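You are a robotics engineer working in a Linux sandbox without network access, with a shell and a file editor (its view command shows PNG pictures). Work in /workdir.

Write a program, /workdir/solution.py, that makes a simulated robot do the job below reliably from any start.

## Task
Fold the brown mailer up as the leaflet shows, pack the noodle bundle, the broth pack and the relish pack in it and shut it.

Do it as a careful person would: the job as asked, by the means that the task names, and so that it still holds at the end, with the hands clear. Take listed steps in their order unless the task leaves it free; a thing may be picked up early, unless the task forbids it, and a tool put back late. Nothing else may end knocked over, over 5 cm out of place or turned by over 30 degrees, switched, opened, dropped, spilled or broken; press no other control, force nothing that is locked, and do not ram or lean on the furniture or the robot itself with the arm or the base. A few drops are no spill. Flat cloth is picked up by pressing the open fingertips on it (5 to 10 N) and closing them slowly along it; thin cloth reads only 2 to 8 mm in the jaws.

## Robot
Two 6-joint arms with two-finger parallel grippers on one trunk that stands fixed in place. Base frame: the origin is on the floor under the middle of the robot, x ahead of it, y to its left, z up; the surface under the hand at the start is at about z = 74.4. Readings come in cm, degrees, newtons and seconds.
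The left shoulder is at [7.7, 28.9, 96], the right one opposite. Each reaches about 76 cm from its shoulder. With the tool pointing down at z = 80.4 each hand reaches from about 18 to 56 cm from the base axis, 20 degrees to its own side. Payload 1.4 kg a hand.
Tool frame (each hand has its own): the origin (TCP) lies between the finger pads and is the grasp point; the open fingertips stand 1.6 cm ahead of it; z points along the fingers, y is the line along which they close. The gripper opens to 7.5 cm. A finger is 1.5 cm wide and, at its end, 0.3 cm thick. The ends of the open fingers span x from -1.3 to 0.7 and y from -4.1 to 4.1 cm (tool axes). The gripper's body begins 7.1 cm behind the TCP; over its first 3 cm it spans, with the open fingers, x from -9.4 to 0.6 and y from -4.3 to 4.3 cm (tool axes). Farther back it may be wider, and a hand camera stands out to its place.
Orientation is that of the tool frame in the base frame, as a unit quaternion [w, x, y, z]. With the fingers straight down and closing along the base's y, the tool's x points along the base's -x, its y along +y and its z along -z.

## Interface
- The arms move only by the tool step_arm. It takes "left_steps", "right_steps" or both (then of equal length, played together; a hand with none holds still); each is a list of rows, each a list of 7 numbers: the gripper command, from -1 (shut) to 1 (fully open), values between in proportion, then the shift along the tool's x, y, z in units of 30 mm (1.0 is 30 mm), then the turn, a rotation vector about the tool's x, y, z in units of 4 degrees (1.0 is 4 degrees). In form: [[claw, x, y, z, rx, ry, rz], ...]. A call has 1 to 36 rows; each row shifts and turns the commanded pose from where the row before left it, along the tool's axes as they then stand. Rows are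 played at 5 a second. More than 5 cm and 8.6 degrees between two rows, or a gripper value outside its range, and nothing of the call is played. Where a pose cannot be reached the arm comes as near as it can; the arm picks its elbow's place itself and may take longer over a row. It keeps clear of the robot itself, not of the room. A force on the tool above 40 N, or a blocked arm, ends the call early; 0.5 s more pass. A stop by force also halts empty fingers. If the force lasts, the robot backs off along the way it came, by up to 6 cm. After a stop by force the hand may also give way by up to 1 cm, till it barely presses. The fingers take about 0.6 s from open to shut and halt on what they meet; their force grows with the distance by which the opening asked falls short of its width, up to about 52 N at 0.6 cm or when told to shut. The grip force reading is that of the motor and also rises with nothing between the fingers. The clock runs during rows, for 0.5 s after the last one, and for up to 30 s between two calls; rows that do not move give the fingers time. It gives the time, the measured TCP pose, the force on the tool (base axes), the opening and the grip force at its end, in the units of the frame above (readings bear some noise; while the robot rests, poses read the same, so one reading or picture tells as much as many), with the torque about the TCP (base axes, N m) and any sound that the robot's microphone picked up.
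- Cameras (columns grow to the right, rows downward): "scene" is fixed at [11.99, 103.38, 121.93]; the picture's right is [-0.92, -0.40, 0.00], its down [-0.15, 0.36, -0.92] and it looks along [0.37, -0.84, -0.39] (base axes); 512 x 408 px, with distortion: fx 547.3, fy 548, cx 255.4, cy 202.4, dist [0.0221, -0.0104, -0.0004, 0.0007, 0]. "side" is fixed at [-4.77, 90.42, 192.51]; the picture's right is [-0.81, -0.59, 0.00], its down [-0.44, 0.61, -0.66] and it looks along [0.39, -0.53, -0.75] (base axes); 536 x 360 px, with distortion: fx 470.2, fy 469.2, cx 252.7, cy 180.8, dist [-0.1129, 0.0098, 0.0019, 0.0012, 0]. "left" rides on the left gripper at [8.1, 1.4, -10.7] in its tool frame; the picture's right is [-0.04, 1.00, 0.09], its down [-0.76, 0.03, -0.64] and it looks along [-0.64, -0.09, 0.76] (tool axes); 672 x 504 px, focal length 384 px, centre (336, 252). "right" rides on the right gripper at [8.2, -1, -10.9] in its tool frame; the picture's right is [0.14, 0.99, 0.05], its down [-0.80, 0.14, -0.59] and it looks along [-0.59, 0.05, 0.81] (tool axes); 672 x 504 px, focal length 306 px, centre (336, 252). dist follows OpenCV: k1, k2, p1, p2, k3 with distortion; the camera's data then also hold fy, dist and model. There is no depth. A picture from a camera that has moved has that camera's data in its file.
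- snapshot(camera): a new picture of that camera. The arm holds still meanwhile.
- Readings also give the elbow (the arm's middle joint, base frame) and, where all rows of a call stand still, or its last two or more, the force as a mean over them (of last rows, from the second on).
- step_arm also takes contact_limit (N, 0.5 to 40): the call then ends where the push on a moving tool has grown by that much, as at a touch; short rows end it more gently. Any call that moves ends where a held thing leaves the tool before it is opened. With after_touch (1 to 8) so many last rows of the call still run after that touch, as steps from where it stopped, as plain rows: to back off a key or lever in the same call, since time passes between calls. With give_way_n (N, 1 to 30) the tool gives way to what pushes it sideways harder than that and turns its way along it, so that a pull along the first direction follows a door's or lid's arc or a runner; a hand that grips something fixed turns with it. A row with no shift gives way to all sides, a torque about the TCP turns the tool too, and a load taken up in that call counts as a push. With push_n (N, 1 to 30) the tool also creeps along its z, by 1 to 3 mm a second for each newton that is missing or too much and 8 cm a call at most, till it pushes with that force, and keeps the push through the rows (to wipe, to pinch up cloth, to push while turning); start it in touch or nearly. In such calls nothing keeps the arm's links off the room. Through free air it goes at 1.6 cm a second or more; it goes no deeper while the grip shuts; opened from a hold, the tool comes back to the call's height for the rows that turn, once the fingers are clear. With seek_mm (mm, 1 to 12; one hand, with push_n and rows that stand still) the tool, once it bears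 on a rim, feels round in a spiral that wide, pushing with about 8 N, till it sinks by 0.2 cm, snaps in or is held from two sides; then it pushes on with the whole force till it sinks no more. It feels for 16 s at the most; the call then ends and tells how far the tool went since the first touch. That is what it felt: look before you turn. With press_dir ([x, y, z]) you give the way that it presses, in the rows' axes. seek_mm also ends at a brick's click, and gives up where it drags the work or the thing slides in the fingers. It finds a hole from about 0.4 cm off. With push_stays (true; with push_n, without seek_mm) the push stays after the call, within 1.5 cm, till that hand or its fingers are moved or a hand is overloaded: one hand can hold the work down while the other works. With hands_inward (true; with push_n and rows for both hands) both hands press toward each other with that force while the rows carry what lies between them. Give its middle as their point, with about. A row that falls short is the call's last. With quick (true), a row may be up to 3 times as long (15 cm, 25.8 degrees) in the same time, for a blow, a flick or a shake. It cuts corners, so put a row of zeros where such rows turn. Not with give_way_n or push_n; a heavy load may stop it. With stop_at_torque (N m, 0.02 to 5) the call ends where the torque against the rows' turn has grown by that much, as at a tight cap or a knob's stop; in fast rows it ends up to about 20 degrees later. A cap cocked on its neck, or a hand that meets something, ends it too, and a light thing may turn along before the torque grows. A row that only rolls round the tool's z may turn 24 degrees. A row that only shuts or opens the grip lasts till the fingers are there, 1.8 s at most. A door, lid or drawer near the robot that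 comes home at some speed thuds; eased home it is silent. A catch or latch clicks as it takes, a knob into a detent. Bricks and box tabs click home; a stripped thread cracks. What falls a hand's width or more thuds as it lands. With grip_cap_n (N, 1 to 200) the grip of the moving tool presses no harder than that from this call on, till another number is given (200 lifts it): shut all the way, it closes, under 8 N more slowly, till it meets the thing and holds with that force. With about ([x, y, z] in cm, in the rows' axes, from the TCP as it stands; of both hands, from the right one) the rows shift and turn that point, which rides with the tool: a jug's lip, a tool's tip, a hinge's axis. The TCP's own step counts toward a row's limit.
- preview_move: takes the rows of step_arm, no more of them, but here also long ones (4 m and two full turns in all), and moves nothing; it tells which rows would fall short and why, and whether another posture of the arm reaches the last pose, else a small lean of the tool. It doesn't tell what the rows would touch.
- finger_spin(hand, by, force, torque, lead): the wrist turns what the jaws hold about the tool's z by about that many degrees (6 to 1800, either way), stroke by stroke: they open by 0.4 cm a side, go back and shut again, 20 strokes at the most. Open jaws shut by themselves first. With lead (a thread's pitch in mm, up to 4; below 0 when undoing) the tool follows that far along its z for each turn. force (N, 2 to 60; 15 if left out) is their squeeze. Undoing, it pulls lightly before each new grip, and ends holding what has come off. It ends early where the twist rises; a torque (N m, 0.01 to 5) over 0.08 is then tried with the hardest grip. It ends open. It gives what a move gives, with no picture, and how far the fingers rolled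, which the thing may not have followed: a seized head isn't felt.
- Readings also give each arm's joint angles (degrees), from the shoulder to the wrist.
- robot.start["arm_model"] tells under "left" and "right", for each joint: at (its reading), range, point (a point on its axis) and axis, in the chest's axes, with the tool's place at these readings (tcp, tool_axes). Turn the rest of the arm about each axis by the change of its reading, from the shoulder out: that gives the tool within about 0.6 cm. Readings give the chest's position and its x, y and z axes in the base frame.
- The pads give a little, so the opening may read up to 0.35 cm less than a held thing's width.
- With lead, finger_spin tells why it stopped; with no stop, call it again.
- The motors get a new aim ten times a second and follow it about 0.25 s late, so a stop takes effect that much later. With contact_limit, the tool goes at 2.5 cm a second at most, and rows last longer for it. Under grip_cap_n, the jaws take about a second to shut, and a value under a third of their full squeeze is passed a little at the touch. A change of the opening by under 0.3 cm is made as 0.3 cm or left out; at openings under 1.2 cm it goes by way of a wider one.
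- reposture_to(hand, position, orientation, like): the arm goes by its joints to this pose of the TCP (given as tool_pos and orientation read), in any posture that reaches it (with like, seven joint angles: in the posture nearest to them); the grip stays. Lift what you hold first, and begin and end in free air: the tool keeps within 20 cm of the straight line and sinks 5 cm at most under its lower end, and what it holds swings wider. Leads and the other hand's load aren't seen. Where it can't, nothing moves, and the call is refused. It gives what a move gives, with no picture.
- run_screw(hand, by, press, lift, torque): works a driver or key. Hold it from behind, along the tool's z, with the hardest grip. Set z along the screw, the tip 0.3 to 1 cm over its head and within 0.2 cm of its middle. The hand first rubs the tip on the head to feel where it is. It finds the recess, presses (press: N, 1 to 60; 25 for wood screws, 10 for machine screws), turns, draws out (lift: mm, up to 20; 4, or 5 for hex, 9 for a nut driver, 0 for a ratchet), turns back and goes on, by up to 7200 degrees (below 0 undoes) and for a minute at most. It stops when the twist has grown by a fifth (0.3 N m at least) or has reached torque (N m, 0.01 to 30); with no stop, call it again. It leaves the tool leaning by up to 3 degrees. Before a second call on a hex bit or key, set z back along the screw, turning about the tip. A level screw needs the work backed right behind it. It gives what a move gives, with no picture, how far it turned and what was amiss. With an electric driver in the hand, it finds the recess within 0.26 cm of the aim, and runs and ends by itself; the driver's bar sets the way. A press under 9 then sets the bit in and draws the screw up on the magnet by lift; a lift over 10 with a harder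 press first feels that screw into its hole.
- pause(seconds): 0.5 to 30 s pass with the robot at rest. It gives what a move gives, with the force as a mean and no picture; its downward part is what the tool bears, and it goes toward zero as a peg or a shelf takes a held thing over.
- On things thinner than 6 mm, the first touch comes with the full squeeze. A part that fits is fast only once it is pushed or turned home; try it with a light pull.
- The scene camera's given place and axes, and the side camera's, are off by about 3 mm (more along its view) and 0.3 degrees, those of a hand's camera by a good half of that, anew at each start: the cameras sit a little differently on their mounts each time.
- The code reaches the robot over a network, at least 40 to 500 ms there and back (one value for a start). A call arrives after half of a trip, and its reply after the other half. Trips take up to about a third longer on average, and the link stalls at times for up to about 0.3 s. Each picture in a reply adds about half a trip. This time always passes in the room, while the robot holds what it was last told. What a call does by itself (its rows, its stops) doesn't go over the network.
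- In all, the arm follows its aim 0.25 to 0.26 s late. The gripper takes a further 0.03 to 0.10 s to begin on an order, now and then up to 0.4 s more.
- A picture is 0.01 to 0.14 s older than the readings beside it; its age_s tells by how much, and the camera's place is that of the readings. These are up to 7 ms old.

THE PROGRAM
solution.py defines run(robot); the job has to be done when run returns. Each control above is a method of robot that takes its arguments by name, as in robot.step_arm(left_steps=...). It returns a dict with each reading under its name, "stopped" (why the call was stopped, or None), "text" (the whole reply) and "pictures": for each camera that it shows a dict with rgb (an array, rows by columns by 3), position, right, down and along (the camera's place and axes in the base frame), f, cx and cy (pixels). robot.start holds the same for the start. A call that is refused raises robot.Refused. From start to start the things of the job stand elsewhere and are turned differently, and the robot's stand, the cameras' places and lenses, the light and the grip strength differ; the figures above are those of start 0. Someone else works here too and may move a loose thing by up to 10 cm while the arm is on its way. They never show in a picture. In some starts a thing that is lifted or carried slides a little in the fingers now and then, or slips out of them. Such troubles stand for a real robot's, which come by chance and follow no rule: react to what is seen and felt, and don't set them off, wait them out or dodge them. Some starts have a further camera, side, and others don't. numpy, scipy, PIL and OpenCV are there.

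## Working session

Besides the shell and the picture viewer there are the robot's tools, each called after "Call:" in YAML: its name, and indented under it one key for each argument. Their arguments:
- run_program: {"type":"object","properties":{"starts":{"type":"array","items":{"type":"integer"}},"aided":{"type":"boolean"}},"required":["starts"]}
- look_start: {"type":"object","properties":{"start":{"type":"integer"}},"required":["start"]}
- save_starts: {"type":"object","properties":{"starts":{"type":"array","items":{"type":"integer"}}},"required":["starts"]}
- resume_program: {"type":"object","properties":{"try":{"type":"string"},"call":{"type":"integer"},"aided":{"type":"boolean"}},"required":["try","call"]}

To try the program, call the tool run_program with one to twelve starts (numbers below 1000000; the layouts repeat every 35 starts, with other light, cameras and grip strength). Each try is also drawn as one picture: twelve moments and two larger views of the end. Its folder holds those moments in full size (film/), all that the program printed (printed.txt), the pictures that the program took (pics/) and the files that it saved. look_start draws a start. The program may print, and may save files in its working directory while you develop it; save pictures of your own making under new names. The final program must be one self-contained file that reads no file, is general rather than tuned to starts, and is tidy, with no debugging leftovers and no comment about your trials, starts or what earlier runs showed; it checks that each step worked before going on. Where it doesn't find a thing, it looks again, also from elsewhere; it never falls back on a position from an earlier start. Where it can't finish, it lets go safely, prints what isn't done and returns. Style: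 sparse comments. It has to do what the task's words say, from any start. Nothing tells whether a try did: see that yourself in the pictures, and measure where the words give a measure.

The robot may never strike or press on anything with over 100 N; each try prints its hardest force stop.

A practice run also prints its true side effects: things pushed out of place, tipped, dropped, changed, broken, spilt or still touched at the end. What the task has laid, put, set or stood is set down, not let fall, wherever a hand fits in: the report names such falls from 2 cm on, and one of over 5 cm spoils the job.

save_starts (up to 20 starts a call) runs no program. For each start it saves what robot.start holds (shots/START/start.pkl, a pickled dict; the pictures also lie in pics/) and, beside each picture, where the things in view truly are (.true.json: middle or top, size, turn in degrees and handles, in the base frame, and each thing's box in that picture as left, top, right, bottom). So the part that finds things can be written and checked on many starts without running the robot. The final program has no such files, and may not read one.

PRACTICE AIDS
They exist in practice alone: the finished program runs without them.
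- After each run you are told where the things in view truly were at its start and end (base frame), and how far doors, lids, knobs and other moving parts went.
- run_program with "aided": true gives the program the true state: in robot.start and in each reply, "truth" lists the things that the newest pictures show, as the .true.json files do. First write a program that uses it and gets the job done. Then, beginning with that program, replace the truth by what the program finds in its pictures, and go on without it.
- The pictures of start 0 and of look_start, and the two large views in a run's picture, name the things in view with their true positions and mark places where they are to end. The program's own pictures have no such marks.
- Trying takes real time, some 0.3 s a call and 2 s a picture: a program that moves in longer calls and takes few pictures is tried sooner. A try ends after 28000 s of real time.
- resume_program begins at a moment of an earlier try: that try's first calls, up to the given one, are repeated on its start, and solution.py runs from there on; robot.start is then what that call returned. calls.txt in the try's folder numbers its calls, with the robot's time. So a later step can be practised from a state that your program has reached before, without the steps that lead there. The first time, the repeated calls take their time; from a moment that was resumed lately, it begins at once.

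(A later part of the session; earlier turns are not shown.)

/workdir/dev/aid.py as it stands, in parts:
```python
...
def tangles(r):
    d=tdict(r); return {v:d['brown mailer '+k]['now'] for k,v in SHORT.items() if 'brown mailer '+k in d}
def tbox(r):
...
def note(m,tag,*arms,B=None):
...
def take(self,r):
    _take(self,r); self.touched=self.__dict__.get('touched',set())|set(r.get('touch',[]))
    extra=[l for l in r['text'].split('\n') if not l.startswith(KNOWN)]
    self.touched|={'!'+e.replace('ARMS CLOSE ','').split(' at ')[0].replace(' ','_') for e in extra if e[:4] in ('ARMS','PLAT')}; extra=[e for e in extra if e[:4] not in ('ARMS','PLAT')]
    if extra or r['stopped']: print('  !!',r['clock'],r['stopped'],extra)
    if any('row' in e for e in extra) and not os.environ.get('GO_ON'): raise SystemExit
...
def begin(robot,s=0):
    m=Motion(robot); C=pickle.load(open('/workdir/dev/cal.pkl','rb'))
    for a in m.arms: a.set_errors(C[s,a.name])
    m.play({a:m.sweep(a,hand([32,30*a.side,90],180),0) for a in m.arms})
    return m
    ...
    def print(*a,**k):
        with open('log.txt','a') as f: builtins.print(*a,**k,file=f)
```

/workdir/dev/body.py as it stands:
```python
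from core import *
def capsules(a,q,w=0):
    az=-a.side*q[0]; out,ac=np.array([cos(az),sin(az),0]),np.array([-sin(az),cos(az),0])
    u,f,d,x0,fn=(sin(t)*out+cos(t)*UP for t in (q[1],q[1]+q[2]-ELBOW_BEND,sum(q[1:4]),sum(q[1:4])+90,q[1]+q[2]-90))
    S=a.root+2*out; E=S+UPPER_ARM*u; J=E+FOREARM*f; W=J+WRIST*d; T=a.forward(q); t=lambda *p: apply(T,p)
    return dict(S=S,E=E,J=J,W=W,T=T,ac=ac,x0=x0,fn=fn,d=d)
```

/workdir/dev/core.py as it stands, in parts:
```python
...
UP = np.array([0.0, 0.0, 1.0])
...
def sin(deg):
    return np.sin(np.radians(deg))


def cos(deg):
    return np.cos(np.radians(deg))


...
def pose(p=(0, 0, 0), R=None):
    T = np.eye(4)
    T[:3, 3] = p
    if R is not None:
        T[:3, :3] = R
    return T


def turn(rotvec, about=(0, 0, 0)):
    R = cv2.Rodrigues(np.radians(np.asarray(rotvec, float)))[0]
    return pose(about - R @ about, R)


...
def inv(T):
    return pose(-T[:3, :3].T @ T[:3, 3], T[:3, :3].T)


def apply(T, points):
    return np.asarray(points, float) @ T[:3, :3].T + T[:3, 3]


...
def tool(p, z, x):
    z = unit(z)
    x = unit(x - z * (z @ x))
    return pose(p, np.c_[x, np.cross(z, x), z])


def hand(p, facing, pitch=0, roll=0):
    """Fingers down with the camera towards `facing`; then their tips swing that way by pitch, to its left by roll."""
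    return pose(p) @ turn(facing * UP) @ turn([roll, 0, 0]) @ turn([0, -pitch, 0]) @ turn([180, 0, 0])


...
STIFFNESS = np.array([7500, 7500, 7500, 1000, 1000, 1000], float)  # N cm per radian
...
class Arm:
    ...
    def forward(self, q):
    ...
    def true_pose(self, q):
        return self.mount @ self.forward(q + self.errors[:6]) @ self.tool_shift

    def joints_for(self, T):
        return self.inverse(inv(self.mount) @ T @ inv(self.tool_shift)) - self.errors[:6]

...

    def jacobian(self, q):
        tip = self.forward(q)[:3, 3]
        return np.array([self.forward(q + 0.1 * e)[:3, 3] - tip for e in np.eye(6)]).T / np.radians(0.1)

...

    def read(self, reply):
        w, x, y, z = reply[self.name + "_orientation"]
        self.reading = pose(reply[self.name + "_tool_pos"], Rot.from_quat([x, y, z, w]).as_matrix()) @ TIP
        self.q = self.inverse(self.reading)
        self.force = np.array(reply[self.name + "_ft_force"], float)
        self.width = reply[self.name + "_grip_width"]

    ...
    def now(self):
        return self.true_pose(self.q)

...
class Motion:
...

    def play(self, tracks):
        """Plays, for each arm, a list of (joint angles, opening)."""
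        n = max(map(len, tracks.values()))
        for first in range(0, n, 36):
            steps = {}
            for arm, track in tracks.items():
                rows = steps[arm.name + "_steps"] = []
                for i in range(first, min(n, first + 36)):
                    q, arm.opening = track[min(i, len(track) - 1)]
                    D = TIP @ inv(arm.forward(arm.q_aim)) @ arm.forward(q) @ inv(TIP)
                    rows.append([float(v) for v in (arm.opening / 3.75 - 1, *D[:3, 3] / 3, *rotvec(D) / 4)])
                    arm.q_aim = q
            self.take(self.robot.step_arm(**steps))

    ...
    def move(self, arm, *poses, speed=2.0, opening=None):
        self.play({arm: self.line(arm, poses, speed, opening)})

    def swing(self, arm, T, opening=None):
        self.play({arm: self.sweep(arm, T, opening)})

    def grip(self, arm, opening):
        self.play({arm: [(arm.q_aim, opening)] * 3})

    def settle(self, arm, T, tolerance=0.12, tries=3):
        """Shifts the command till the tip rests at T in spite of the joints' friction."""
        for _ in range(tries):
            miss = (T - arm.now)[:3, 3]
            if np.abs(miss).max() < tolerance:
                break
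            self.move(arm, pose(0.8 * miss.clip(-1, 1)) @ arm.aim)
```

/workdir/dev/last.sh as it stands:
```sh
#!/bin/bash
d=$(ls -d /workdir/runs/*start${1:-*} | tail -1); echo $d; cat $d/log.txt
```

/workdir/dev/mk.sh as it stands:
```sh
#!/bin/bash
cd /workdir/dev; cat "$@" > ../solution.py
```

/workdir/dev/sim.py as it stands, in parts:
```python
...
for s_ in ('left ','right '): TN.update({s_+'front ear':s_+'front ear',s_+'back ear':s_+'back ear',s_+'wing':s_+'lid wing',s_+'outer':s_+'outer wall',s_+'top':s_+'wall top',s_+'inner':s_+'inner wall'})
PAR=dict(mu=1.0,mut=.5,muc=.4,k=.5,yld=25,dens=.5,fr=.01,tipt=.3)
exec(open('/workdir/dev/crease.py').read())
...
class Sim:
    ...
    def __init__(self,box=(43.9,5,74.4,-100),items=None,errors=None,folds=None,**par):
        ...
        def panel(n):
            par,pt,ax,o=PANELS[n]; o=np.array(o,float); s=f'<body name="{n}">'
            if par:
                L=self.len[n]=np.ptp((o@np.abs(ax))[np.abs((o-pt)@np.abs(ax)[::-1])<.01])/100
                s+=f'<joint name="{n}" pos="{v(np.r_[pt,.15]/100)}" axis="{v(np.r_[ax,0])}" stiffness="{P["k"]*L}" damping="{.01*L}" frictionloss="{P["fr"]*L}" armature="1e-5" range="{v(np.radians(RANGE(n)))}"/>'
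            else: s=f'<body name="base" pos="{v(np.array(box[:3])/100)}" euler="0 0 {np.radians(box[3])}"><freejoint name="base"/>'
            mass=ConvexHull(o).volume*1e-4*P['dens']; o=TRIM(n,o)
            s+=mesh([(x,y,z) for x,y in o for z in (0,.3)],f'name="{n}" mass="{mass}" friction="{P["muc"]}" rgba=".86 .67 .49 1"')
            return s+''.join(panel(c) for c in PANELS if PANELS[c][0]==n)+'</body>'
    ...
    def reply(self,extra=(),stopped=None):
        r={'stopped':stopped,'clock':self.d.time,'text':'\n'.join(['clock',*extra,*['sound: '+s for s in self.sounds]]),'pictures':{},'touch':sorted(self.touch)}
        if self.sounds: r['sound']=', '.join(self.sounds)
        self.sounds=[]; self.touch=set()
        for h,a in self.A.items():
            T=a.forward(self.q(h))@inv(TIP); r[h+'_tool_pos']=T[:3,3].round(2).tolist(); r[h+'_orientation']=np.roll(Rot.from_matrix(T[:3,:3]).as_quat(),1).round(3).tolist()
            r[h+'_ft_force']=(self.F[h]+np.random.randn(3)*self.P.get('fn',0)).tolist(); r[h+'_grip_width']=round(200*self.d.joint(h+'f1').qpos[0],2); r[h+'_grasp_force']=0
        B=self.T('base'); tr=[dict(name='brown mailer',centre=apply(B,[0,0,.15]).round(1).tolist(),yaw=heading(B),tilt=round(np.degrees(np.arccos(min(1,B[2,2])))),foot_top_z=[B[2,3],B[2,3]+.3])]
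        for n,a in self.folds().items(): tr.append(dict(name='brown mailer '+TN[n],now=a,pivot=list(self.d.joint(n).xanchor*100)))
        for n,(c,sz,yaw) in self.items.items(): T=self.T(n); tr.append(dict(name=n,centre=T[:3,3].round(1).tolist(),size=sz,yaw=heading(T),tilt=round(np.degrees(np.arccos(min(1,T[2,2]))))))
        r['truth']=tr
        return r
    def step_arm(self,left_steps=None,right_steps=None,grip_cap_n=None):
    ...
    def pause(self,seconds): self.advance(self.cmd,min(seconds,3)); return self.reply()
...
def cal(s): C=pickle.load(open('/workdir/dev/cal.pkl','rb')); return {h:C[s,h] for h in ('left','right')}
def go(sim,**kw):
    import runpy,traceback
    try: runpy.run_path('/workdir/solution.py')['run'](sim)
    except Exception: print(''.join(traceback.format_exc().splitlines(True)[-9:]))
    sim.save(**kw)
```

Call:
run_program:
  starts: [0]
  aided: true

```text
start 0: the program ran to its end; ended at 121 s after 62 calls; force stops 0; side effects: kit box is still touched; picture: runs/016_start0/film.png
truly, at the start (base frame, cm): brown mailer middle [43.9, 5.0, 74.6], turned -100.0 degrees; noodle bundle middle [34.5, -29.9, 75.2], turned 96.0 degrees; brown mailer inside top [44.3, 4.9, 74.7], turned -100.0 degrees; broth pack middle [27.3, 27.5, 75.2], turned 77.0 degrees; relish pack middle [64.7, -17.4, 75.3], turned 162.0 degrees; brown mailer front wall middle [35.0, 6.5, 74.6], turned to 0.0 degrees (shut 90.0, open 0.0); brown mailer right inner wall middle [40.6, -15.2, 74.6], turned to 0.0 degrees (shut 90.0, open 0.0); brown mailer left front ear middle [37.2, 18.9, 74.6], turned to -0.0 degrees (shut 90.0, open 0.0); brown mailer right wall top middle [41.1, -11.8, 74.6], turned to 0.0 degrees (shut 90.0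, open 0.0); brown mailer right outer wall middle [41.7, -8.3, 74.6], turned to -0.0 degrees (shut 90.0, open 0.0); brown mailer right front ear middle [33.1, -6.0, 74.6], turned to -0.0 degrees (shut 90.0, open 0.0); brown mailer left outer wall middle [46.2, 18.3, 74.6], turned to -0.0 degrees (shut 90.0, open 0.0); brown mailer left wall top middle [46.8, 21.7, 74.6], turned to 0.0 degrees (shut 90.0, open 0.0); brown mailer right back ear middle [50.6, -9.0, 74.6], turned to 0.0 degrees (shut 90.0, open 0.0); brown mailer left inner wall middle [47.3, 25.1, 74.6], turned to 0.0 degrees (shut 90.0, open 0.0); brown mailer back wall middle [52.9, 3.5, 74.6], turned to -0.0 degrees (shut 90.0, open 0.0)
truly, at the end (base frame, cm): brown mailer middle [45.2, -2.5, 74.6], turned -144.0 degrees; noodle bundle middle [34.5, -29.9, 75.2], turned 96.0 degrees; brown mailer inside top [45.5, -2.8, 74.7], turned -144.0 degrees; broth pack middle [27.3, 27.5, 75.2], turned 77.0 degrees; relish pack middle [60.5, -30.8, 75.3], turned -154.0 degrees; brown mailer back wall middle [50.6, -9.8, 74.6], turned to -0.0 degrees (shut 90.0, open 0.0); brown mailer front wall middle [39.9, 4.8, 74.6], turned to 0.7 degrees (shut 90.0, open 0.0); brown mailer right front ear middle [29.8, -2.7, 74.6], turned to -0.1 degrees (shut 90.0, open 0.0); brown mailer lid middle [55.9, -16.9, 74.6], turned to 0.1 degrees (shut 90.0, open 0.0); brown mailer right back ear middle [40.4, -17.1, 74.6], turned to 0.0 degrees (shut 90.0, open 0.0); brown mailer left back ear middle [60.7, -2.2, 74.6], turned to 0.0 degrees (shut 90.0, open 0.0); brown mailer right outer wall middle [34.4, -10.5, 74.6], turned to 0.3 degrees (shut 90.0, open 0.0); brown mailer left outer wall middle [56.1, 5.5, 74.6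], turned to 0.2 degrees (shut 90.0, open 0.0); brown mailer left front ear middle [50.1, 12.2, 74.6], turned to 0.0 degrees (shut 90.0, open 0.0); brown mailer right lid wing middle [46.6, -23.8, 74.6], turned to 0.0 degrees (shut 90.0, open 0.0); brown mailer left lid wing middle [65.2, -10.1, 74.6], turned to 0.0 degrees (shut 90.0, open 0.0)
truly, parts that move: brown mailer front wall turns from 90 (shut) to 0 (open) degrees: 0 at the start, 0 to 3.5 on the way, 0.7 at the end; brown mailer right inner wall turns from 90 (shut) to 0 (open) degrees: 0 at the start, 0 to 0 on the way, 0 at the end; brown mailer left front ear turns from 90 (shut) to 0 (open) degrees: -0 at the start, -0 to 0.1 on the way, 0 at the end; brown mailer right wall top turns from 90 (shut) to 0 (open) degrees: 0 at the start, 0 to 0.1 on the way, 0.1 at the end; brown mailer right outer wall turns from 90 (shut) to 0 (open) degrees: -0 at the start, -0 to 0.3 on the way, 0.3 at the end; brown mailer right front ear turns from 90 (shut) to 0 (open) degrees: -0 at the start, -0.1 to -0 on the way, -0.1 at the end; brown mailer left outer wall turns from 90 (shut) to 0 (open) degrees: -0 at the start, -0 to 0.4 on the way, 0.2 at the end; brown mailer left wall top turns from 90 (shut) to 0 (open) degrees: 0 at the start, 0 to 0 on the way, 0 at the end
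```

```bash
cd /workdir/dev; ./last.sh | sed 's/,74.6\]/]/'
```

```text
/workdir/runs/016_start0
turned t15 box[44.2,-0.6]-127/0
turned t29 box[45.3,-2.4]-144/0
hold t40 box[45.3,-2.4]-144/0 |r [-0.05 4.6 0.19] d[ 3.21 -0.7 -5.45] F[-0.8 2.5 16. ]
s15 t46 box[45.3,-2.4]-144/0 |l [ 3.1 -13.55 0.02] d[-0.06 -0.25 -0.52] F[-0.4 -0.2 5.6]
s15 t49 box[45.3,-2.4]-144/0 |l [ 2.81 -11.93 0.16] d[-0.42 2.56 0.83] F[ 1.2 -6.1 2.3]
s15 t51 box[45.3,-2.4]-144/0 |l [ 2.75 -11.85 0.19] d[-0.93 4.51 1.6 ] F[ 0.4 -7.7 4.2]
s15 t52 box[45.3,-2.4]-144/0 |l [ 2.73 -11.79 0.28] d[-0.92 5.73 3.01] F[-1. -6.7 1.4]
s15 t54 box[45.3,-2.4]-144/0 |l [ 2.75 -11.72 0.38] d[-0.93 6.26 3.87] F[ 0.2 -6. -2.4]
s15 t55 box[45.3,-2.4]-144/0 F1.4 B0.3 |l [ 2.73 -11.71 0.6 ] d[-0.9 6.37 4.11] F[-0.8 -7.8 -0.9]
rel t59 box[45.3,-2.4]-144/0 F1.1
flat t62 box[45.3,-2.4]-144/0
s30 t67 box[45.3,-2.4]-144/0 |l [ 3.16 -13.56 0.06] d[-0.03 -0.43 -0.68] F[-0.3 -2.3 5.5]
s30 t70 box[45.3,-2.4]-144/0 |l [ 2.83 -11.78 0.53] d[-0.43 1.66 0.66] F[-0.6 -1.2 1.5]
s30 t71 box[45.3,-2.4]-144/0 |l [ 2.09 -9.53 1.7 ] d[-0.2 0.6 0.21] F[ 0.9 -0.9 0.8]
s30 t73 box[45.3,-2.4]-144/0 |l [ 1.8 -7.69 3.37] d[-0.05 0.36 0.43] F[-0.3 -0.9 -0.8]
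s30 t74 box[45.3,-2.4]-144/0 |l [ 1.71 -6.98 4.44] d[-0.01 0.4 0.55] F[ 0.5 1. -1. ]
s30 t75 box[45.3,-2.4]-144/0 |l [ 1.65 -6.68 5.18] d[0.06 0.27 0.36] F[ 0.8 0.5 -0.9]
rel t78 box[45.3,-2.4]-144/0
flat t81 box[45.3,-2.4]-144/0
s45 t86 box[45.3,-2.4]-144/0 |l [ 3.14 -13.57 0.08] d[ 0.05 -0.42 -0.83] F[ 1.1 -1.8 4.9]
s45 t88 box[45.3,-2.4]-144/0 |l [ 2.57 -11. 1. ] d[-0.1 0.14 0.01] F[-0.7 -0.5 0.6]
s45 t90 box[45.3,-2.4]-144/0 |l [ 2.18 -10.45 1.3 ] d[-0.17 0.09 0.02] F[-0.2 0.1 0.9]
s45 t92 box[45.3,-2.4]-144/0 |l [ 1.78 -9. 3.17] d[0. 0.24 0.35] F[ 0.2 0.5 -0.6]
s45 t93 box[45.3,-2.4]-144/0 |l [ 1.7 -8.32 4.44] d[0. 0.29 0.43] F[-0.3 -0. -1.7]
s45 t94 box[45.3,-2.4]-144/0 |l [ 1.77 -8.06 5.07] d[-0.08 0.18 0.38] F[-0.1 -0.2 -1.9]
rel t97 box[45.3,-2.4]-144/0
flat t99 box[45.3,-2.4]-144/0
s60 t104 box[45.2,-2.4]-144/0 |l [ 3.07 -13.37 0.03] d[-0. -0.36 -0.83] F[ 1. -2.6 4.6]
s60 t106 box[45.2,-2.4]-144/0 |l [ 2.74 -12.06 0.26] d[-0.29 0.71 0.27] F[-1.1 -5.3 3.9]
s60 t107 box[45.2,-2.4]-144/0 |l [ 2.65 -12.05 0.2 ] d[-0.58 0.75 0.04] F[ 0.5 -6.4 5.3]
s60 t109 box[45.2,-2.4]-144/0 |l [ 2.66 -11.99 0.39] d[-0.84 1.97 2.17] F[-0.4 -7.6 1.1]
s60 t111 box[45.2,-2.4]-144/0 F0.4 |l [ 2.66 -11.91 0.52] d[-0.9 2.46 3.44] F[ 0.1 -7.1 -1.8]
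s60 t112 box[45.3,-2.5]-144/0 F2.1 |l [ 2.66 -12.04 0.77] d[-0.9 2.57 3.76] F[ 0.4 -7.4 -4. ]
up15 t113 box[45.3,-2.5,74.8]-144/2 F4 B2.3 Lo0.4 Ro0.3 |l [ 2.68 -10.73 3.5 ] d[-0.87 2.33 3.2 ] F[-0.6 -6.5 -1.2]
up30 t114 box[45.2,-2.5]-144/0 F0.7 Ro0.3 |l [ 2.12 -8.85 6.49] d[-0.18 0.35 0.57] F[-0.4 -0.2 -1.9]
up45 t115 box[45.2,-2.5]-144/0 F0.7 Ro0.3 |l [ 2.34 -8.73 6.54] d[-0.09 0.24 0.24] F[ 0.3 0.3 -0.7]
rel t118 box[45.2,-2.5]-144/0 F0.7 Ro0.3
under t121 box[45.2,-2.5]-144/0 F0.7 Ro0.3 |l [ 2.82 -10.58 0.56] d[ 0.02 0.06 -0.26] F[-1.2 -1.2 1.6]
```

```bash
cd /workdir/dev; python3 - <<'E'
s=open('core.py').read()
a=s.index('    def jacobian'); b=s.index('    def read(')
s=s[:a]+'''    def jacobian(self, q, at=(0, 0, 0)):
        tip = apply(self.forward(q), at)
        return np.array([apply(self.forward(q + 0.1 * e), at) - tip for e in np.eye(6)]).T / np.radians(0.1)

    def loaded(self, T, force, at=(0, 0, 0)):
        """The pose to command so that, at T, the soft joints push with this force at this point of the tool."""
        q = self.joints_for(T)
        return self.true_pose(q + np.degrees(self.jacobian(q + self.errors[:6], at).T @ force / STIFFNESS))

'''+s[b:]
s=s.replace("def play(self, tracks):","def play(self, tracks, **options):").replace("self.robot.step_arm(**steps)","self.robot.step_arm(**steps, **options)")
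s=s.replace('''    def grip(self, arm, opening):
        self.play({arm: [(arm.q_aim, opening)] * 3})''','''    def grip(self, arm, opening, force=200):
        self.play({arm: [(arm.q_aim, opening)] * 3}, grip_cap_n=force)''')
open('core.py','w').write(s)
s=open('sim.py').read()
s=s.replace("PAR=dict(mu=1.0,mut=.5,muc=.4,k=.5,yld=25,dens=.5,fr=.01,tipt=.3)","PAR=dict(mu=.9,mut=.5,muc=.4,k=5.5,yld=10,dens=.5,fr=.1,tipt=.3)").replace('damping="{.01*L}"','damping="{.1*L}" solimpfriction=".99 .999 .001" solreffriction=".005 1"')
open('sim.py','w').write(s)
s=open('aid.py').read()
s=s.replace("""F{(B[:3,:3].T@a.force).round(1)}\"""","""F{(B[:3,:3].T@a.force).round(1)}"+(f" w{a.width:.2f}/{r[a.name+'_grasp_force']:.0f}" if abs(a.width-a.opening)>.1 else '')""")
open('aid.py','w').write(s)
E
cat > e5.py <<'E'
def run(robot):
    m=begin(robot); L,R=m.arms; B=tbox(robot.start); W=lambda *f: B[:3,:3]@f; zt=B[2,3]
    g=lambda x,y,z: hand([x,y,zt+z],150,-15)
    m.swing(L,g(42,5,3)); m.move(L,g(42,5,.3),L.loaded(g(42,5,.3),-8*UP),speed=1); note(m,'press',L,B=pose([0,0,zt]))
    for x,y in ((39,5),(36,5),(33,5),(37,-1),(37,-4)): m.move(L,L.loaded(g(x,y,.3),-8*UP),speed=.7); note(m,'drag',L,B=pose([0,0,zt]))
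    m.move(L,L.now,pose(9*UP)@L.now); B=tbox(m.reply)
    f=lambda y,z,r: B@hand([-4,y,z],180,-10,-r)@pose([0,3.75,0])
    inner=(0,3.75,0)
    m.swing(L,f(-13,4,8),7.5); m.move(L,f(-13,.7,8)); m.settle(L,f(-13,.7,8))
    m.move(L,f(-13,-.4,8),f(-10.5,-.2,8),speed=.6); note(m,'edge',L)
    T=f(-12.2,0,2.3); m.move(L,L.loaded(T,W(0,2,-18),(0,1.5,0)),speed=.8); note(m,'down',L)
    m.grip(L,0,10); note(m,'squeeze',L)
    for a in (0,4,8,14,20,30,40):
        m.move(L,L.loaded(turn(W(-a,0,0),apply(T,inner))@T,W(0,0,-18),inner),speed=.6); note(m,f'rot{a}',L)
    m.grip(L,7.5); m.move(L,L.now,pose(W(0,-1,1))@L.now,pose(W(0,-1,7))@L.now); note(m,'rel'); B=tbox(m.reply)
    f=lambda y,z: B@hand([-5,y,z],180,-15,-20)
    m.swing(L,f(-14,8),0)
    hold=lambda z: B@hand([4,1.5,z],0,-35)
    m.swing(R,hold(8),3); m.move(R,hold(.4),speed=1); m.move(R,R.loaded(hold(.4),W(0,0,-18)),speed=1); note(m,'hold',R)
    m.move(L,f(-13.5,.3),f(-11,.3),speed=.8); note(m,'under',L)
    if tangles(m.reply)['F']<5: return
    arc=lambda a,r=4.: L.loaded(f(-5.9-r*cos(a)-.4,r*sin(a)),W(0,3*sin(a),3*cos(a)))
    off=lambda a,r=4.: f(-5.9-r*cos(a)-.4,r*sin(a))
    a0=10
    for a in (50,70,90,110,130,150):
        m.move(L,*[arc(t) for t in np.arange(a0,a+1,10)],speed=1); note(m,f'to{a}',L)
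        a0=max(10,a-70)
        m.move(L,*[off(t) for t in np.arange(a,a0-1,-10)],speed=1); note(m,f'back{a0}')
    m.take(robot.pause(seconds=20)); note(m,'20s')
    m.move(L,*[arc(t) for t in np.arange(a0,a+1,10)],speed=1); m.take(robot.pause(seconds=20)); note(m,f'to{a}',L)
    m.move(L,*[off(t) for t in np.arange(a,19,-10)],speed=1); note(m,f'back{a0}')
    m.move(R,hold(2)); note(m,'up')
E
./mk.sh core.py aid.py e5.py; python3 -c "from sim import *; go(Sim(errors=cal(0)),sel=slice(0,None,3))" | cut -c1-170 | sed 's/,74.5\]/]/'
```

```text
press t6 box[43.9,5.0]-100/0 |l [41.91 4.98 0.43] d[-1.87 1.5 -2.37] F[-0.1 -0.1 8.6] w-0.15/0 L:base
drag t7 box[43.5,5.0]-100/0 |l [41.37 4.97 0.48] d[-4.21 1.54 -2.18] F[3. 0.1 6. ] w-0.15/0 L:base
drag t9 box[40.9,4.9]-100/0 |l [38.33 4.89 0.47] d[-4.04 1.65 -1.96] F[3. 0.1 6. ] w-0.15/0 L:base
drag t10 box[38.4,4.9]-99/0 |l [35.26 4.82 0.48] d[-3.83 1.76 -1.77] F[3. 0. 6.] w-0.15/0 L:base
drag t13 box[38.4,4.9]-99/0 |l [35.23 4.63 0.37] d[ 0.1 -3.82 -2.32] F[-0.6 5.7 13.3] w-0.16/0 L:base
drag t15 box[38.4,3.4]-98/0 |l [35.28 2.79 0.36] d[ 0.1 -4.86 -2.55] F[-0.3 6.4 13. ] w-0.16/0 L:base
edge t23 box[38.4,3.4]-98/0 |l [-3.98 -9.16 0.35] d[-0.02 2.38 -0.02] F[ 0.8 -3.5 4.8] L:base L:table
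down t25 box[38.4,3.4]-98/0 |l [-4.04 -9.06 0.25] d[-1.74 -1.94 -2.59] F[ 0.7 -4.2 19. ] L:base L:table
squeeze t26 box[38.4,3.4]-98/0 F0.4 |l [-4.07 -8.83 0.24] d[-1.72 -2.18 -2.58] F[ 1.2 -4.6 20.5] w6.70/0 L:base L:front L:table
rot0 t28 box[38.4,3.4]-98/0 F0.8 |l [-4.09 -8.93 0.26] d[-2.56 -4.95 -2.78] F[ 0.8 -0.9 20.4] w6.48/0 L:base L:front
rot4 t29 box[38.4,3.4]-98/0 F5 |l [-4.09 -8.98 0.49] d[-2.18 -4.13 -2.7 ] F[ 0.8 -0.9 18.8] w6.33/0 L:base L:front
rot8 t30 box[38.4,3.4]-98/0 F8 |l [-4.1 -9.02 0.74] d[-1.81 -3.27 -2.71] F[ 0.8 -0.9 18.4] w6.19/0 L:base L:front
rot14 t31 box[38.4,3.4]-98/0 F14 |l [-4.1 -9.03 1.07] d[-1.3 -1.91 -2.86] F[ 0.9 -0.9 17.9] w6.03/0 L:base L:front
rot20 t32 box[38.4,3.4]-98/0 F19 |l [-4.12 -8.99 1.39] d[-0.83 -0.55 -3.18] F[ 0.9 -1. 17.4] w5.85/0 L:base L:front
rot30 t33 box[38.4,3.4]-98/0 F8 |l [-4.1 -6.29 0.48] d[-0.23 -0.96 -2.69] F[-0.2 2.6 12.1] w-0.12/0 L:front
rot40 t35 box[38.4,3.4]-98/0 F8 |l [-4.1 -6.27 0.51] d[ 0.22 1.04 -3.63] F[-0.1 1.6 11.9] w-0.13/0 L:front
rel t38 box[38.4,3.4]-98/0 F9 L:front
hold t48 box[38.4,3.4]-98/0 F9 |r [4.13 1.71 0.59] d[ 6.75 -5.17 -6.01] F[ 0.2 -0.1 18.6] R:base
under t52 box[38.4,3.4]-98/0 F8 |l [ -5.09 -12.29 0.2 ] d[0.09 1.29 0.1 ] F[-0.3 -5. 7.3] w-0.16/0 !PLATFORM_left_rail_-0.2 L:front L:table R:base
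to50 t53 box[38.9,3.5]-101/0 F25 |l [ -5.1 -11.78 1.94] d[1.52 4.48 2.57] F[-0.4 -5.3 -1.1] w-0.16/0 !PLATFORM_left_W_-0.8 L:front L:table R:base
back10 t55 box[38.9,3.5]-101/0 F12 !PLATFORM_left_W_-0.0 L:front R:base
to70 t57 box[39.1,3.5]-102/0 F35 |l [ -4.98 -11.24 2.57] d[1.34 4.99 2.62] F[-0.2 -6.9 0.7] w-0.17/0 !PLATFORM_left_W_-0.2 L:front R:base
back10 t60 box[39.1,3.5]-102/0 F25 !PLATFORM_left_W_-0.0 L:front R:base
to90 t62 box[39.1,3.5]-102/0 F74 |l [-4.4 -7.59 4.17] d[0.49 2.49 1.05] F[-0.6 -4.2 2.1] w-0.16/0 !PLATFORM_left_W_-0.2 L:front R:base
back20 t65 box[39.1,3.5]-102/0 F64 !PLATFORM_left_W_-0.0 L:front R:base
to110 t68 box[39.4,3.4]-103/0 F80 LFe0.4 RFe0.4 LBe0.3 Lo0.3 |l [-3.77 -6.95 4.29] d[-0.42 2.37 0.31] F[ 1.3 -12.4 14.6] w-0.16/0 L:front R:base
back40 t70 box[39.4,3.4]-103/0 F71 L:front R:base
to130 t73 box[39.5,3.4]-103/0 F85 LFe0.3 RFe0.4 |l [-4.1 -6.44 2.81] d[-0.34 2.21 0.58] F[ 1.1 -4.6 3.4] w-0.16/0 L:front R:base
back60 t75 box[39.6,3.4]-103/0 F75 L:front R:base
to150 t78 box[39.7,3.4]-104/0 F89 LFe0.4 RFe0.4 LBe0.3 |l [-4.37 -6.32 1.55] d[-0.28 1.87 0.24] F[ 0.7 -5.1 4.4] w-0.16/0 L:front R:base
back80 t80 box[39.7,3.4]-104/0 F79 L:front R:base
20s t83 box[39.7,3.4]-104/0 F79 R:base
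to150 t89 box[39.7,3.4]-104/0 F88 |l [-4.53 -6.27 1.38] d[-0.1 1.8 0.41] F[ 0.4 -3.9 2.7] w-0.16/0 L:front R:base
back80 t92 box[39.7,3.4]-104/0 F79 !PLATFORM_left_W_-0.0 L:front R:base
up t94 box[39.3,3.0]-104/0 F79 !PLATFORM_left_W_-0.0 R:base
```

```bash
cd /workdir/dev; sed -i 's/if abs(a.width-a.opening)>.1 else/if a.width-a.opening>.1 else/' aid.py; sed -i 's/((39,5),(36,5),(33,5),(37,-1),(37,-4))/((41,7),(40,9),(39.5,11),(43,4),(43,1))/; s/m.grip(L,0,10)/m.grip(L,0,8)/; s/(0,4,8,14,20,30,40)/(2,8,16,26)/' e5.py; ./mk.sh core.py aid.py e5.py; python3 -c "from sim import *; go(Sim(errors=cal(0),yld=6),sel=slice(0,None,3))" | cut -c1-170 | sed 's/,74.5\]/]/' | grep -E '!|rot26|rel|under|to150|Fail'
```

```text
rot26 t31 box[42.8,6.9]-102/0 F25 |l [-4.09 -8.78 1.73] d[-0.14 0.62 -4.12] F[ 0.6 -0.6 17. ] w5.97/0 L:base L:front
rel t34 box[43.0,6.8]-102/0 F12 L:front
under t47 box[43.0,6.8]-102/0 F12 |l [ -4.96 -12.15 0.21] d[-0.04 1.15 0.1 ] F[ 0.1 -4. 6. ] L:front L:table R:base
to150 t76 box[43.3,6.9]-103/0 F131 LFe-0.5 RFe-0.6 |l [-4.46 -2.84 4.11] d[-0.46 -0.25 -2.32] F[-0.5 -9.5 17.8] L:front R:base R:front
to150 t87 box[43.4,6.8]-103/0 F136 LFe-2.1 RFe-2.1 |l [-4.53 -2.96 3.49] d[-0.44 -0.28 -1.7 ] F[-0.4 -6.7 11.1] L:front R:base R:front
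```

Call:
run_program:
  starts: [0]
  aided: true

```text
start 0: the program ran to its end; ended at 144 s after 43 calls; force stops 0; side effects: the hand isn't clear of kit box; picture: runs/017_start0/film.png
truly, at the start (base frame, cm): brown mailer middle [43.9, 5.0, 74.6], turned -100.0 degrees; noodle bundle middle [34.5, -29.9, 75.2], turned 96.0 degrees; brown mailer inside top [44.3, 4.9, 74.7], turned -100.0 degrees; broth pack middle [27.3, 27.5, 75.2], turned 77.0 degrees; relish pack middle [64.7, -17.4, 75.3], turned 162.0 degrees; brown mailer front wall middle [35.0, 6.5, 74.6], turned to 0.0 degrees (shut 90.0, open 0.0); brown mailer right inner wall middle [40.6, -15.2, 74.6], turned to 0.0 degrees (shut 90.0, open 0.0); brown mailer left front ear middle [37.2, 18.9, 74.6], turned to -0.0 degrees (shut 90.0, open 0.0); brown mailer right wall top middle [41.1, -11.8, 74.6], turned to 0.0 degrees (shut 90.0, open 0.0); brown mailer right outer wall middle [41.7, -8.3, 74.6], turned to -0.0 degrees (shut 90.0, open 0.0); brown mailer right front ear middle [33.1, -6.0, 74.6], turned to -0.0 degrees (shut 90.0, open 0.0); brown mailer left outer wall middle [46.2, 18.3, 74.6], turned to -0.0 degrees (shut 90.0, open 0.0); brown mailer left wall top middle [46.8, 21.7, 74.6], turned to 0.0 degrees (shut 90.0, open 0.0); brown mailer right back ear middle [50.6, -9.0, 74.6], turned to 0.0 degrees (shut 90.0, open 0.0); brown mailer left inner wall middle [47.3, 25.1, 74.6], turned to 0.0 degrees (shut 90.0, open 0.0); brown mailer back wall middle [52.9, 3.5, 74.6], turned to -0.0 degrees (shut 90.0, open 0.0)
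truly, at the end (base frame, cm): brown mailer middle [43.6, 5.1, 74.6], turned -103.0 degrees; noodle bundle middle [34.5, -29.9, 75.2], turned 96.0 degrees; brown mailer inside top [44.0, 5.0, 74.7], turned -103.0 degrees; broth pack middle [27.3, 27.5, 75.2], turned 77.0 degrees; relish pack middle [64.7, -17.4, 75.3], turned 162.0 degrees; brown mailer front wall middle [34.8, 7.2, 74.9], turned to 6.3 degrees (shut 90.0, open 0.0); brown mailer left front ear middle [37.9, 19.4, 74.9], turned to 0.0 degrees (shut 90.0, open 0.0); brown mailer right outer wall middle [40.5, -8.0, 74.6], turned to 0.0 degrees (shut 90.0, open 0.0); brown mailer back wall middle [52.4, 3.0, 74.6], turned to -0.0 degrees (shut 90.0, open 0.0); brown mailer right back ear middle [49.4, -9.2, 74.6], turned to 0.0 degrees (shut 90.0, open 0.0); brown mailer right wall top middle [39.7, -11.4, 74.6], turned to -0.0 degrees (shut 90.0, open 0.0); brown mailer right front ear middle [32.1, -5.1, 74.9], turned to 0.0 degrees (shut 90.0, open 0.0); brown mailer left outer wall middle [46.7, 18.2, 74.6], turned to 0.0 degrees (shut 90.0, open 0.0); brown mailer right inner wall middle [38.9, -14.8, 74.6], turned to -0.0 degrees (shut 90.0, open 0.0); brown mailer left wall top middle [47.5, 21.6, 74.6], turned to 0.0 degrees (shut 90.0, open 0.0); brown mailer lid middle [61.1, 1.0, 74.6], turned to 0.0 degrees (shut 90.0, open 0.0)
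truly, parts that move: brown mailer front wall turns from 90 (shut) to 0 (open) degrees: 0 at the start, 0 to 26.3 on the way, 6.3 at the end; brown mailer right inner wall turns from 90 (shut) to 0 (open) degrees: 0 at the start, 0 to 0 on the way, -0 at the end; brown mailer left front ear turns from 90 (shut) to 0 (open) degrees: -0 at the start, -0 to -0 on the way, 0 at the end; brown mailer right wall top turns from 90 (shut) to 0 (open) degrees: 0 at the start, 0 to 0 on the way, -0 at the end; brown mailer right outer wall turns from 90 (shut) to 0 (open) degrees: -0 at the start, -0 to -0 on the way, 0 at the end; brown mailer right front ear turns from 90 (shut) to 0 (open) degrees: -0 at the start, -0 to -0 on the way, 0 at the end; brown mailer left outer wall turns from 90 (shut) to 0 (open) degrees: -0 at the start, -0 to -0 on the way, 0 at the end; brown mailer left wall top turns from 90 (shut) to 0 (open) degrees: 0 at the start, 0 to 0 on the way, 0 at the end
```

```bash
cd /workdir/dev; ./last.sh | sed 's/,74.6\]/]/'
```

```text
/workdir/runs/017_start0
press t7 box[43.9,5.0]-100/0 |l [41.83 5.06 0.31] d[-1.79 1.42 -2.25] F[ 0.5 -0.1 9.2]
drag t9 box[43.9,5.0]-100/0 |l [41.87 5.36 0.34] d[-2.81 3.03 -2.09] F[ 1.5 -3.1 6.1]
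drag t10 box[43.2,6.4]-100/0 |l [40.92 7.33 0.38] d[-2.84 2.96 -1.94] F[ 2.1 -1.5 5.6]
drag t12 box[42.6,7.9]-101/0 |l [40.25 9.24 0.34] d[-2.68 2.95 -1.77] F[ 1.9 -3.2 5.4]
drag t15 box[42.7,7.6]-101/0 |l [40.32 8.28 0.2 ] d[ 0.7 -2.77 -2.29] F[-2.8 4.9 10.5]
drag t16 box[43.3,5.4]-100/0 |l [40.89 5.64 0.2 ] d[ 0.17 -2.99 -2.48] F[-2.8 6.1 13. ]
edge t26 box[43.3,5.4]-100/0 |l [-4.25 -8.97 0.35] d[ 0.25 2.19 -0.03] F[ 0.4 -3.2 2.5]
down t28 box[43.3,5.4]-100/0 |l [-4.12 -9.18 0.02] d[-1.17 -2.26 -2.78] F[ 0.5 -4.2 15.9]
squeeze t34 box[43.3,5.4]-100/0 |l [-4.12 -8.89 -0.04] d[-1.18 -2.55 -2.72] F[-0.5 -3.5 17.9] w6.67/9
rot2 t36 box[43.3,5.4]-100/0 F1.7 |l [-4.14 -9.13 0.03] d[-1.69 -5.04 -2.84] F[ 0.9 -0.9 17.2] w6.67/9
rot8 t38 box[43.3,5.4]-100/0 F8 |l [-4.21 -9.01 0.41] d[-1.18 -3.73 -2.87] F[ 0.2 -2.2 17.7] w6.65/7
rot16 t39 box[43.3,5.4]-100/0 F16 |l [-4.17 -8.75 0.86] d[-0.7 -1.99 -3.15] F[ 0.8 -2.2 15.6] w6.62/6
rot26 t41 box[43.3,5.4]-100/0 F26 |l [-4.14 -8.55 1.39] d[-0.21 0.29 -3.98] F[-0.4 -2.3 18.1] w6.30/6
rel t45 box[43.3,5.4]-100/0 F7
hold t56 box[43.3,5.4]-100/0 F7 |r [ 4.43 1.37 -0.04] d[ 6.87 -5.12 -6.56] F[ 2.1 -1.4 18.1]
under t60 box[43.3,5.4]-100/0 F5 |l [ -5.11 -12.19 0.22] d[0.11 1.19 0.08] F[ 0.1 -3.4 2.1]
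to50 t62 box[43.9,5.3]-103/0 F20 |l [ -5.12 -11.7 2.06] d[1.18 4.61 2.67] F[-1.2 -5.6 -3.8]
back10 t64 box[43.9,5.3]-103/0 F6
to70 t67 box[43.9,5.3]-103/0 F6 |l [-3.99 -5.84 5.56] d[-0.09 -0.01 -0.15] F[ 0.7 -2. -0.5]
back10 t70 box[43.9,5.3]-103/0 F6
to90 t73 box[43.9,5.3]-103/0 F6 |l [-4.31 -4.84 5.58] d[ 0.01 0.09 -0.18] F[-0. -0.8 0.4]
back20 t76 box[43.9,5.3]-103/0 F6
to110 t79 box[43.9,5.3]-103/0 F6 |l [-4.5 -3.94 4.93] d[-0.04 -0. -0.23] F[ 0.3 0.1 -0.1]
back40 t82 box[43.9,5.3]-103/0 F6
to130 t86 box[43.9,5.3]-103/0 F6 |l [-4.75 -3.56 3.62] d[-0.02 0.03 -0.2 ] F[-1. -2.9 0.5]
back60 t88 box[43.9,5.3]-103/0 F6
to150 t92 box[43.9,5.3]-103/0 F6 |l [-4.96 -3.68 1.91] d[-0.02 0.07 -0.16] F[ 1.2 -0.5 0.3]
back80 t94 box[43.9,5.3]-103/0 F6
20s t115 box[43.9,5.3]-103/0 F6
to150 t138 box[43.9,5.3]-103/0 F6 |l [-4.92 -3.61 1.97] d[-0.06 -0. -0.22] F[-0.3 -0.6 0.2]
back80 t142 box[43.9,5.3]-103/0 F6
up t144 box[43.6,5.1]-103/0 F6
```

```bash
cd /workdir/dev; sed -i 's/k=5.5,yld=10/k=2.5,yld=19/' sim.py
cat > e6.py <<'E'
def run(robot):
    m=begin(robot); L,R=m.arms; B=tbox(robot.start); W=lambda *f: B[:3,:3]@f; zt=B[2,3]
    f=lambda y,z,r: B@hand([-4,y,z],180,-10,-r)@pose([0,3.75,0])
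    m.swing(L,f(-13,4,8),7.5); m.move(L,f(-13,.7,8)); m.settle(L,f(-13,.7,8))
    m.move(L,f(-13,-.4,8),f(-10.5,-.2,8),speed=.6); note(m,'edge',L)
    T=f(-12.2,0,2.3); m.move(L,L.loaded(T,W(0,2,-18),(0,1.5,0)),speed=.8); note(m,'down',L)
    m.grip(L,0,8); note(m,'squeeze',L)
    A=apply(inv(B)@L.now,(0,L.width/2,0)); A[2]=.3; print(A)
    def go(a,w,N=18): m.move(L,L.loaded(B@hand(A,180,-10,a)@pose([0,-w/2,0]),W(0,0,-N),(0,w/2,0)),speed=.8)
    for a in (2,15,30,45): go(a,L.width); note(m,f'rot{a}',L)
    def free():
        for w in np.linspace(L.width,7.5,int((7.5-L.width)/1.5)+2)[1:]: m.grip(L,w); go(a,w,10)
        go(0,7.5,10); note(m,'rel',L)
    free()
    for top in (25,0,20,35,50):
        a=0
        for w in np.arange(6.5,0,-1):
            m.grip(L,w if w>1 else 0,8); go(0,L.width,14)
            if L.width>w+.4: break
        note(m,'shut',L); m.grip(L,0,8 if L.width>1 else 40)
        for a in np.linspace(0,top,4)[1:]: go(a,L.width,14)
        note(m,f'rot{a}',L); free()
    m.take(robot.pause(seconds=20)); note(m,'20s')
    m.move(L,L.now,pose(9*UP)@L.now); note(m,'up')
E
./mk.sh core.py aid.py e6.py; python3 -c "from sim import *; go(Sim(errors=cal(0)),sel=slice(0,None,3))" | cut -c1-170 | sed 's/,74.5\]/]/'
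```

```text
edge t9 box[43.9,5.0]-100/0 |l [-4. -9.16 0.35] d[-0. 2.37 -0.03] F[ 0.6 -3.1 4.3] L:table
down t11 box[43.9,5.0]-100/0 F0.3 |l [-4.05 -9.06 0.25] d[-1.3 -2.43 -3.13] F[ 0.6 -4.1 18.9] L:base L:table
squeeze t12 box[43.9,5.0]-100/0 F0.4 |l [-4.07 -8.8 0.24] d[-1.28 -2.69 -3.12] F[ 0.9 -4.2 20.1] w6.74/0 L:base L:front L:table
[-4.07 -5.43  0.3 ]
rot2 t13 box[43.9,5.0]-100/0 F4 |l [-4.08 -8.85 0.45] d[-1.65 -4.92 -3.18] F[ 0.6 -0.4 17.8] w6.61/0 L:base L:front
rot15 t15 box[43.9,5.0]-100/0 F17 |l [-4.08 -8.79 1.24] d[-0.77 -1.7 -3.75] F[ 0.7 -0.8 18.1] w6.34/0 L:base L:front
rot30 t16 box[43.9,5.0]-100/0 F32 |l [-4.09 -8.55 2.03] d[-0.06 1.72 -5.48] F[ 0.6 -1. 18. ] w6.04/0 L:base L:front
  File "/workdir/solution.py", line 300, in go
    def go(a,w,N=18): m.move(L,L.loaded(B@hand(A,180,-10,a)@pose([0,-w/2,0]),W(0,0,-N),(0,w/2,0)),speed=.8)
                      ~~~~~~^^^^^^^^^^^^^^^^^^^^^^^^^^^^^^^^^^^^^^^^^^^^^^^^^^^^^^^^^^^^^^^^^^^^^^^^^^^^^^^
  File "/workdir/solution.py", line 221, in move
    self.play({arm: self.line(arm, poses, speed, opening)})
                    ~~~~~~~~~^^^^^^^^^^^^^^^^^^^^^^^^^^^^
  File "/workdir/solution.py", line 206, in line
    raise Failed(f"the {arm.name} hand cannot reach {T[:3, 3].round(1)} {arm.joints_for(T).round()}")
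<run_path>.Failed: the left hand cannot reach [40.5  9.4 68.9] [ 28.  88.  30.  90.  68. -73.]
```

```bash
cd /workdir/dev; cat tr.py; cat >> sim.py <<'E'
def at(s,errs=None,**par):
    import json; th={}
    for c in ('side','scene','left','right'):
        for t in json.load(open(f'/workdir/shots/{s%35}/pics/000_{c}.true.json'))['things']: th[t['name']]=t
    b=th['brown mailer']; z=(b['centre'][2]+sum(b['foot_top_z']))/3-.15
    return Sim(box=(*b['centre'][:2],z,b['yaw']),items={n:(np.array(th[n]['centre']),th[n]['size'],th[n]['yaw']) for n in ('noodle bundle','broth pack','relish pack') if n in th},errors=cal(s if errs is None else errs),**par)
E
cat > dry.sh <<'E'
#!/bin/bash
s=$1; shift
python3 -c "from sim import *; go(at($s),sel=slice(0,None,${EV:-3}))" | cut -c1-${WD:-170} | sed -E 's/,7[345]\.[0-9]\]/]/'
E
chmod +x dry.sh; sed -i "s/cat \$d\/log.txt/sed -E 's\/,7[345]\\\\.[0-9]\\\\]\/]\/' \$d\/log.txt/" last.sh; cat last.sh
sed -i 's/begin(robot)/begin(robot,7)/; s/180,-10,/180,0,/g' e6.py; ./mk.sh core.py aid.py e6.py; ./dry.sh 7
```

```text
import json,glob,pickle
def truth(s):
    d={}
    for f in sorted(glob.glob(f'/workdir/shots/{s}/pics/*.true.json')):
        for t in json.load(open(f))['things']:
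            t=dict(t); t.pop('box',None); d[t['name']]=t
    return d
def start(s): return pickle.load(open(f'/workdir/shots/{s}/start.pkl','rb'))
#!/bin/bash
d=$(ls -d /workdir/runs/*start${1:-*} | tail -1); echo $d; sed -E 's/,7[345]\.[0-9]\]/]/' $d/log.txt
edge t8 box[38.1,10.5]-102/0 |l [-3.97 -9.12 0.24] d[-0.03 2.34 0.08] F[ 1.6 -3.2 4.5] L:table
down t10 box[38.1,10.5]-102/0 F0.3 |l [-3.94 -9.06 0.16] d[ 0.39 -1.06 -2.01] F[ 0.2 -4.1 18.5] L:base L:table
squeeze t11 box[38.1,10.5]-102/0 F0.5 |l [-3.96 -8.77 0.14] d[ 0.4 -1.35 -1.99] F[ 0.3 -3.8 18.5] w6.78/0 L:base L:front
[-3.97 -5.38  0.3 ]
rot2 t12 box[38.1,10.5]-102/0 F4 |l [-3.95 -8.81 0.37] d[ 0. -3.56 -2.1 ] F[ 0.1 -0.6 18.3] w6.66/0 L:base L:front
rot15 t13 box[38.1,10.5]-102/0 F18 |l [-3.95 -8.75 1.16] d[ 0.75 -0.56 -2.73] F[-0.5 -0.8 17.7] w6.42/0 L:base L:front
rot30 t15 box[38.1,10.5]-102/0 F32 |l [-3.94 -8.52 1.96] d[ 1.26 2.68 -4.51] F[-0.4 -1.2 17.9] w6.11/0 L:base L:front
rot45 t16 box[38.1,10.5]-102/0 F30 |l [-3.92 -6.25 0.69] d[ 1.4 3.03 -5.29] F[-1.1 2.7 11.9] w0.68/0 L:base L:front
rel t29 box[38.1,10.5]-102/0 F26 |l [-3.96 -9.63 0.39] d[-0.11 -1.8 -1.33] F[ 0.7 -1.2 12. ] L:base L:front
shut t34 box[38.1,10.5]-102/0 F31 |l [-3.95 -8.62 0.32] d[-0.06 -2.4 -1.79] F[ 0.2 -0.7 14.3] w5.47/0 L:base L:front
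rot25.0 t39 box[38.1,10.5]-102/0 F61 |l [-3.96 -8.14 1.5 ] d[ 0.91 1.74 -3.16] F[-0.3 -1. 13.9] w5.06/0 L:base L:front
rel t44 box[38.2,10.5]-102/0 F62 |l [-3.92 -9.5 0.34] d[-0.14 -2.02 -1.29] F[ 0.6 -0.9 11.4] L:base L:front
shut t57 box[38.2,10.4]-102/0 F90 LFe0.4 RFe0.4 |l [-3.9 -5.89 0.27] d[ 0.02 -1.66 -1.95] F[ 0.4 -1. 13.7] w0.30/0 L:base L:front
rot0.0 t60 box[38.2,10.4]-102/0 F90 |l [-3.91 -5.89 0.27] d[ 0.03 -1.66 -1.95] F[ 0.4 -0.9 13.4] w0.29/0 L:base L:front
rel t71 box[38.3,10.4]-102/0 F71 |l [-4.03 -9.34 0.31] d[-0.11 -2.3 -1.25] F[ 0.3 -0.4 10.5] L:base L:front
shut t83 box[38.2,10.4]-102/0 F90 |l [-3.97 -5.89 0.27] d[ 0.09 -1.67 -1.95] F[-0.1 -0.9 13.6] w0.30/0 L:base L:front
rot20.0 t87 box[38.2,10.4]-102/0 F110 |l [-4.01 -5.78 0.39] d[ 0.87 1.55 -2.97] F[ 1.3 -1.8 13.9] w0.28/0 L:base L:front
rel t99 box[38.3,10.4]-102/0 F91 |l [-4.07 -9.39 0.31] d[-0.07 -2.25 -1.26] F[ 0.3 -0.5 10.7] L:base L:front
shut t112 box[38.2,10.4]-102/0 F90 |l [-4.02 -5.88 0.28] d[ 0.14 -1.7 -1.95] F[-0.3 -0.3 13.5] w0.30/0 L:base L:front
rot35.0 t116 box[38.2,10.3]-102/0 F124 |l [-4.17 -5.69 0.49] d[ 1.17 3.31 -4.76] F[ 1. -1.7 14.1] w0.27/0 L:base L:front
rel t129 box[38.2,10.3]-102/0 F93 B-0.5 |l [-4.2 -9.32 0.29] d[-0.02 -2.26 -1.26] F[ 0.1 -0. 10.7] L:base L:front
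shut t141 box[38.1,10.3]-102/1 F92 B-1.0 tuck0.3 |l [-4.13 -5.82 0.26] d[ 0.15 -1.8 -1.95] F[-0.2 0.1 13.4] w0.45/0 L:base L:front
rot50.0 t146 box[38.2,10.3]-102/0 F138 LFe-5 RFe-5 |l [-4.16 -5.42 0.56] d[ 1.12 3.83 -7.01] F[ 3.5 -3.4 12.9] w0.27/0 L:base L:front
rel t160 box[38.2,10.3]-102/8 F100 B-2.1 lid-0.7 |l [-4.22 -9.27 -0.41] d[-0.03 -2.3 -1.35] F[-0. -0. 11.6] L:base L:front
20s t163 box[38.2,10.3]-102/7 F99 B-3 lid-1.6 L:base L:front
up t165 box[35.8,10.9]-102/0 F118 L:base L:front
```

```bash
cd /workdir/dev; python3 - <<'E'
s=open('e6.py').read()
a=s.index('    for a in (2,15')
s=s[:a]+'''    for a in (2,15,30): go(a,L.width); note(m,f'rot{a}',L)
    def to(w,a,N=12):
        ws=np.linspace(L.width,w,int(abs(w-L.width)/.5)+2)[1:]
        m.play({L:[(L.joints_for(L.loaded(B@hand(A,180,0,a)@pose([0,-w/2,0]),W(0,0,-N),(0,w/2,0))),w) for w in ws]},grip_cap_n=200)
    go(a,L.width,12); to(7.5,a); go(0,7.5,12); note(m,'rel',L)
    m.grip(L,0,8); go(0,L.width); note(m,'shut',L)
    for a in (15,30): go(a,L.width); note(m,f'rot{a}',L)
    go(a,L.width,12); to(7.5,a); go(0,7.5,12); note(m,'rel',L)
    m.grip(L,0,8); go(0,L.width); note(m,'shut',L)
    for a in (15,30): go(a,L.width); note(m,f'rot{a}',L)
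    go(a,L.width,12); to(7.5,a); go(0,7.5,12); note(m,'rel',L)
    to(5,0); note(m,'5',L); to(2.5,0); note(m,'2.5',L); to(0,0); note(m,'0',L); to(5,0); note(m,'rel',L)
    for a in (15,30,45):
        go(a,5,12); to(0,a); note(m,f'over{a}',L); to(5,a); note(m,'rel',L)
    m.take(robot.pause(seconds=20)); note(m,'20s')
    to(0,a); note(m,f'over{a}',L); m.take(robot.pause(seconds=20)); to(5,a); note(m,'rel',L)
    m.move(L,L.now,L.now@pose([0,0,-8])); note(m,'up')
'''
open('e6.py','w').write(s)
E
./mk.sh core.py aid.py e6.py; ./dry.sh 7 | grep -E '!|Fail|up|over'
```

```text
over15 t55 box[38.3,10.5]-102/3 F3 B-3 lid-1.8 |l [-4.23 -7.49 0.01] d[ 0.97 2.51 -2.23] F[-0.3 -1.7 10.9] L:front
over30 t62 box[38.4,10.5]-102/3 F3 B-3 lid-1.8 |l [-4.16 -7.18 0.07] d[ 1.18 3.9 -3.56] F[-0.6 -2. 10.2] L:front
over45 t68 box[38.4,10.5]-102/2 F5 B-2.5 lid-1.1 |l [-4.05 -6.66 0.22] d[ 1.11 4.33 -5.45] F[-0.6 -2.2 10.7] L:front
over45 t76 box[38.5,10.5]-102/0 F10 B-0.3 |l [-3.97 -6.25 0.44] d[ 1.05 3.82 -5.45] F[-0.5 -1. 11.2] L:front
    m.move(L,L.now,L.now@pose([0,0,-8])); note(m,'up')
    raise Failed(f"the {arm.name} hand cannot reach {T[:3, 3].round(1)} {arm.joints_for(T).round()}")
<run_path>.Failed: the left hand cannot reach [33.1 15.7 78.5] [ 29.  63.  66.  92.  76. -80.]
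```

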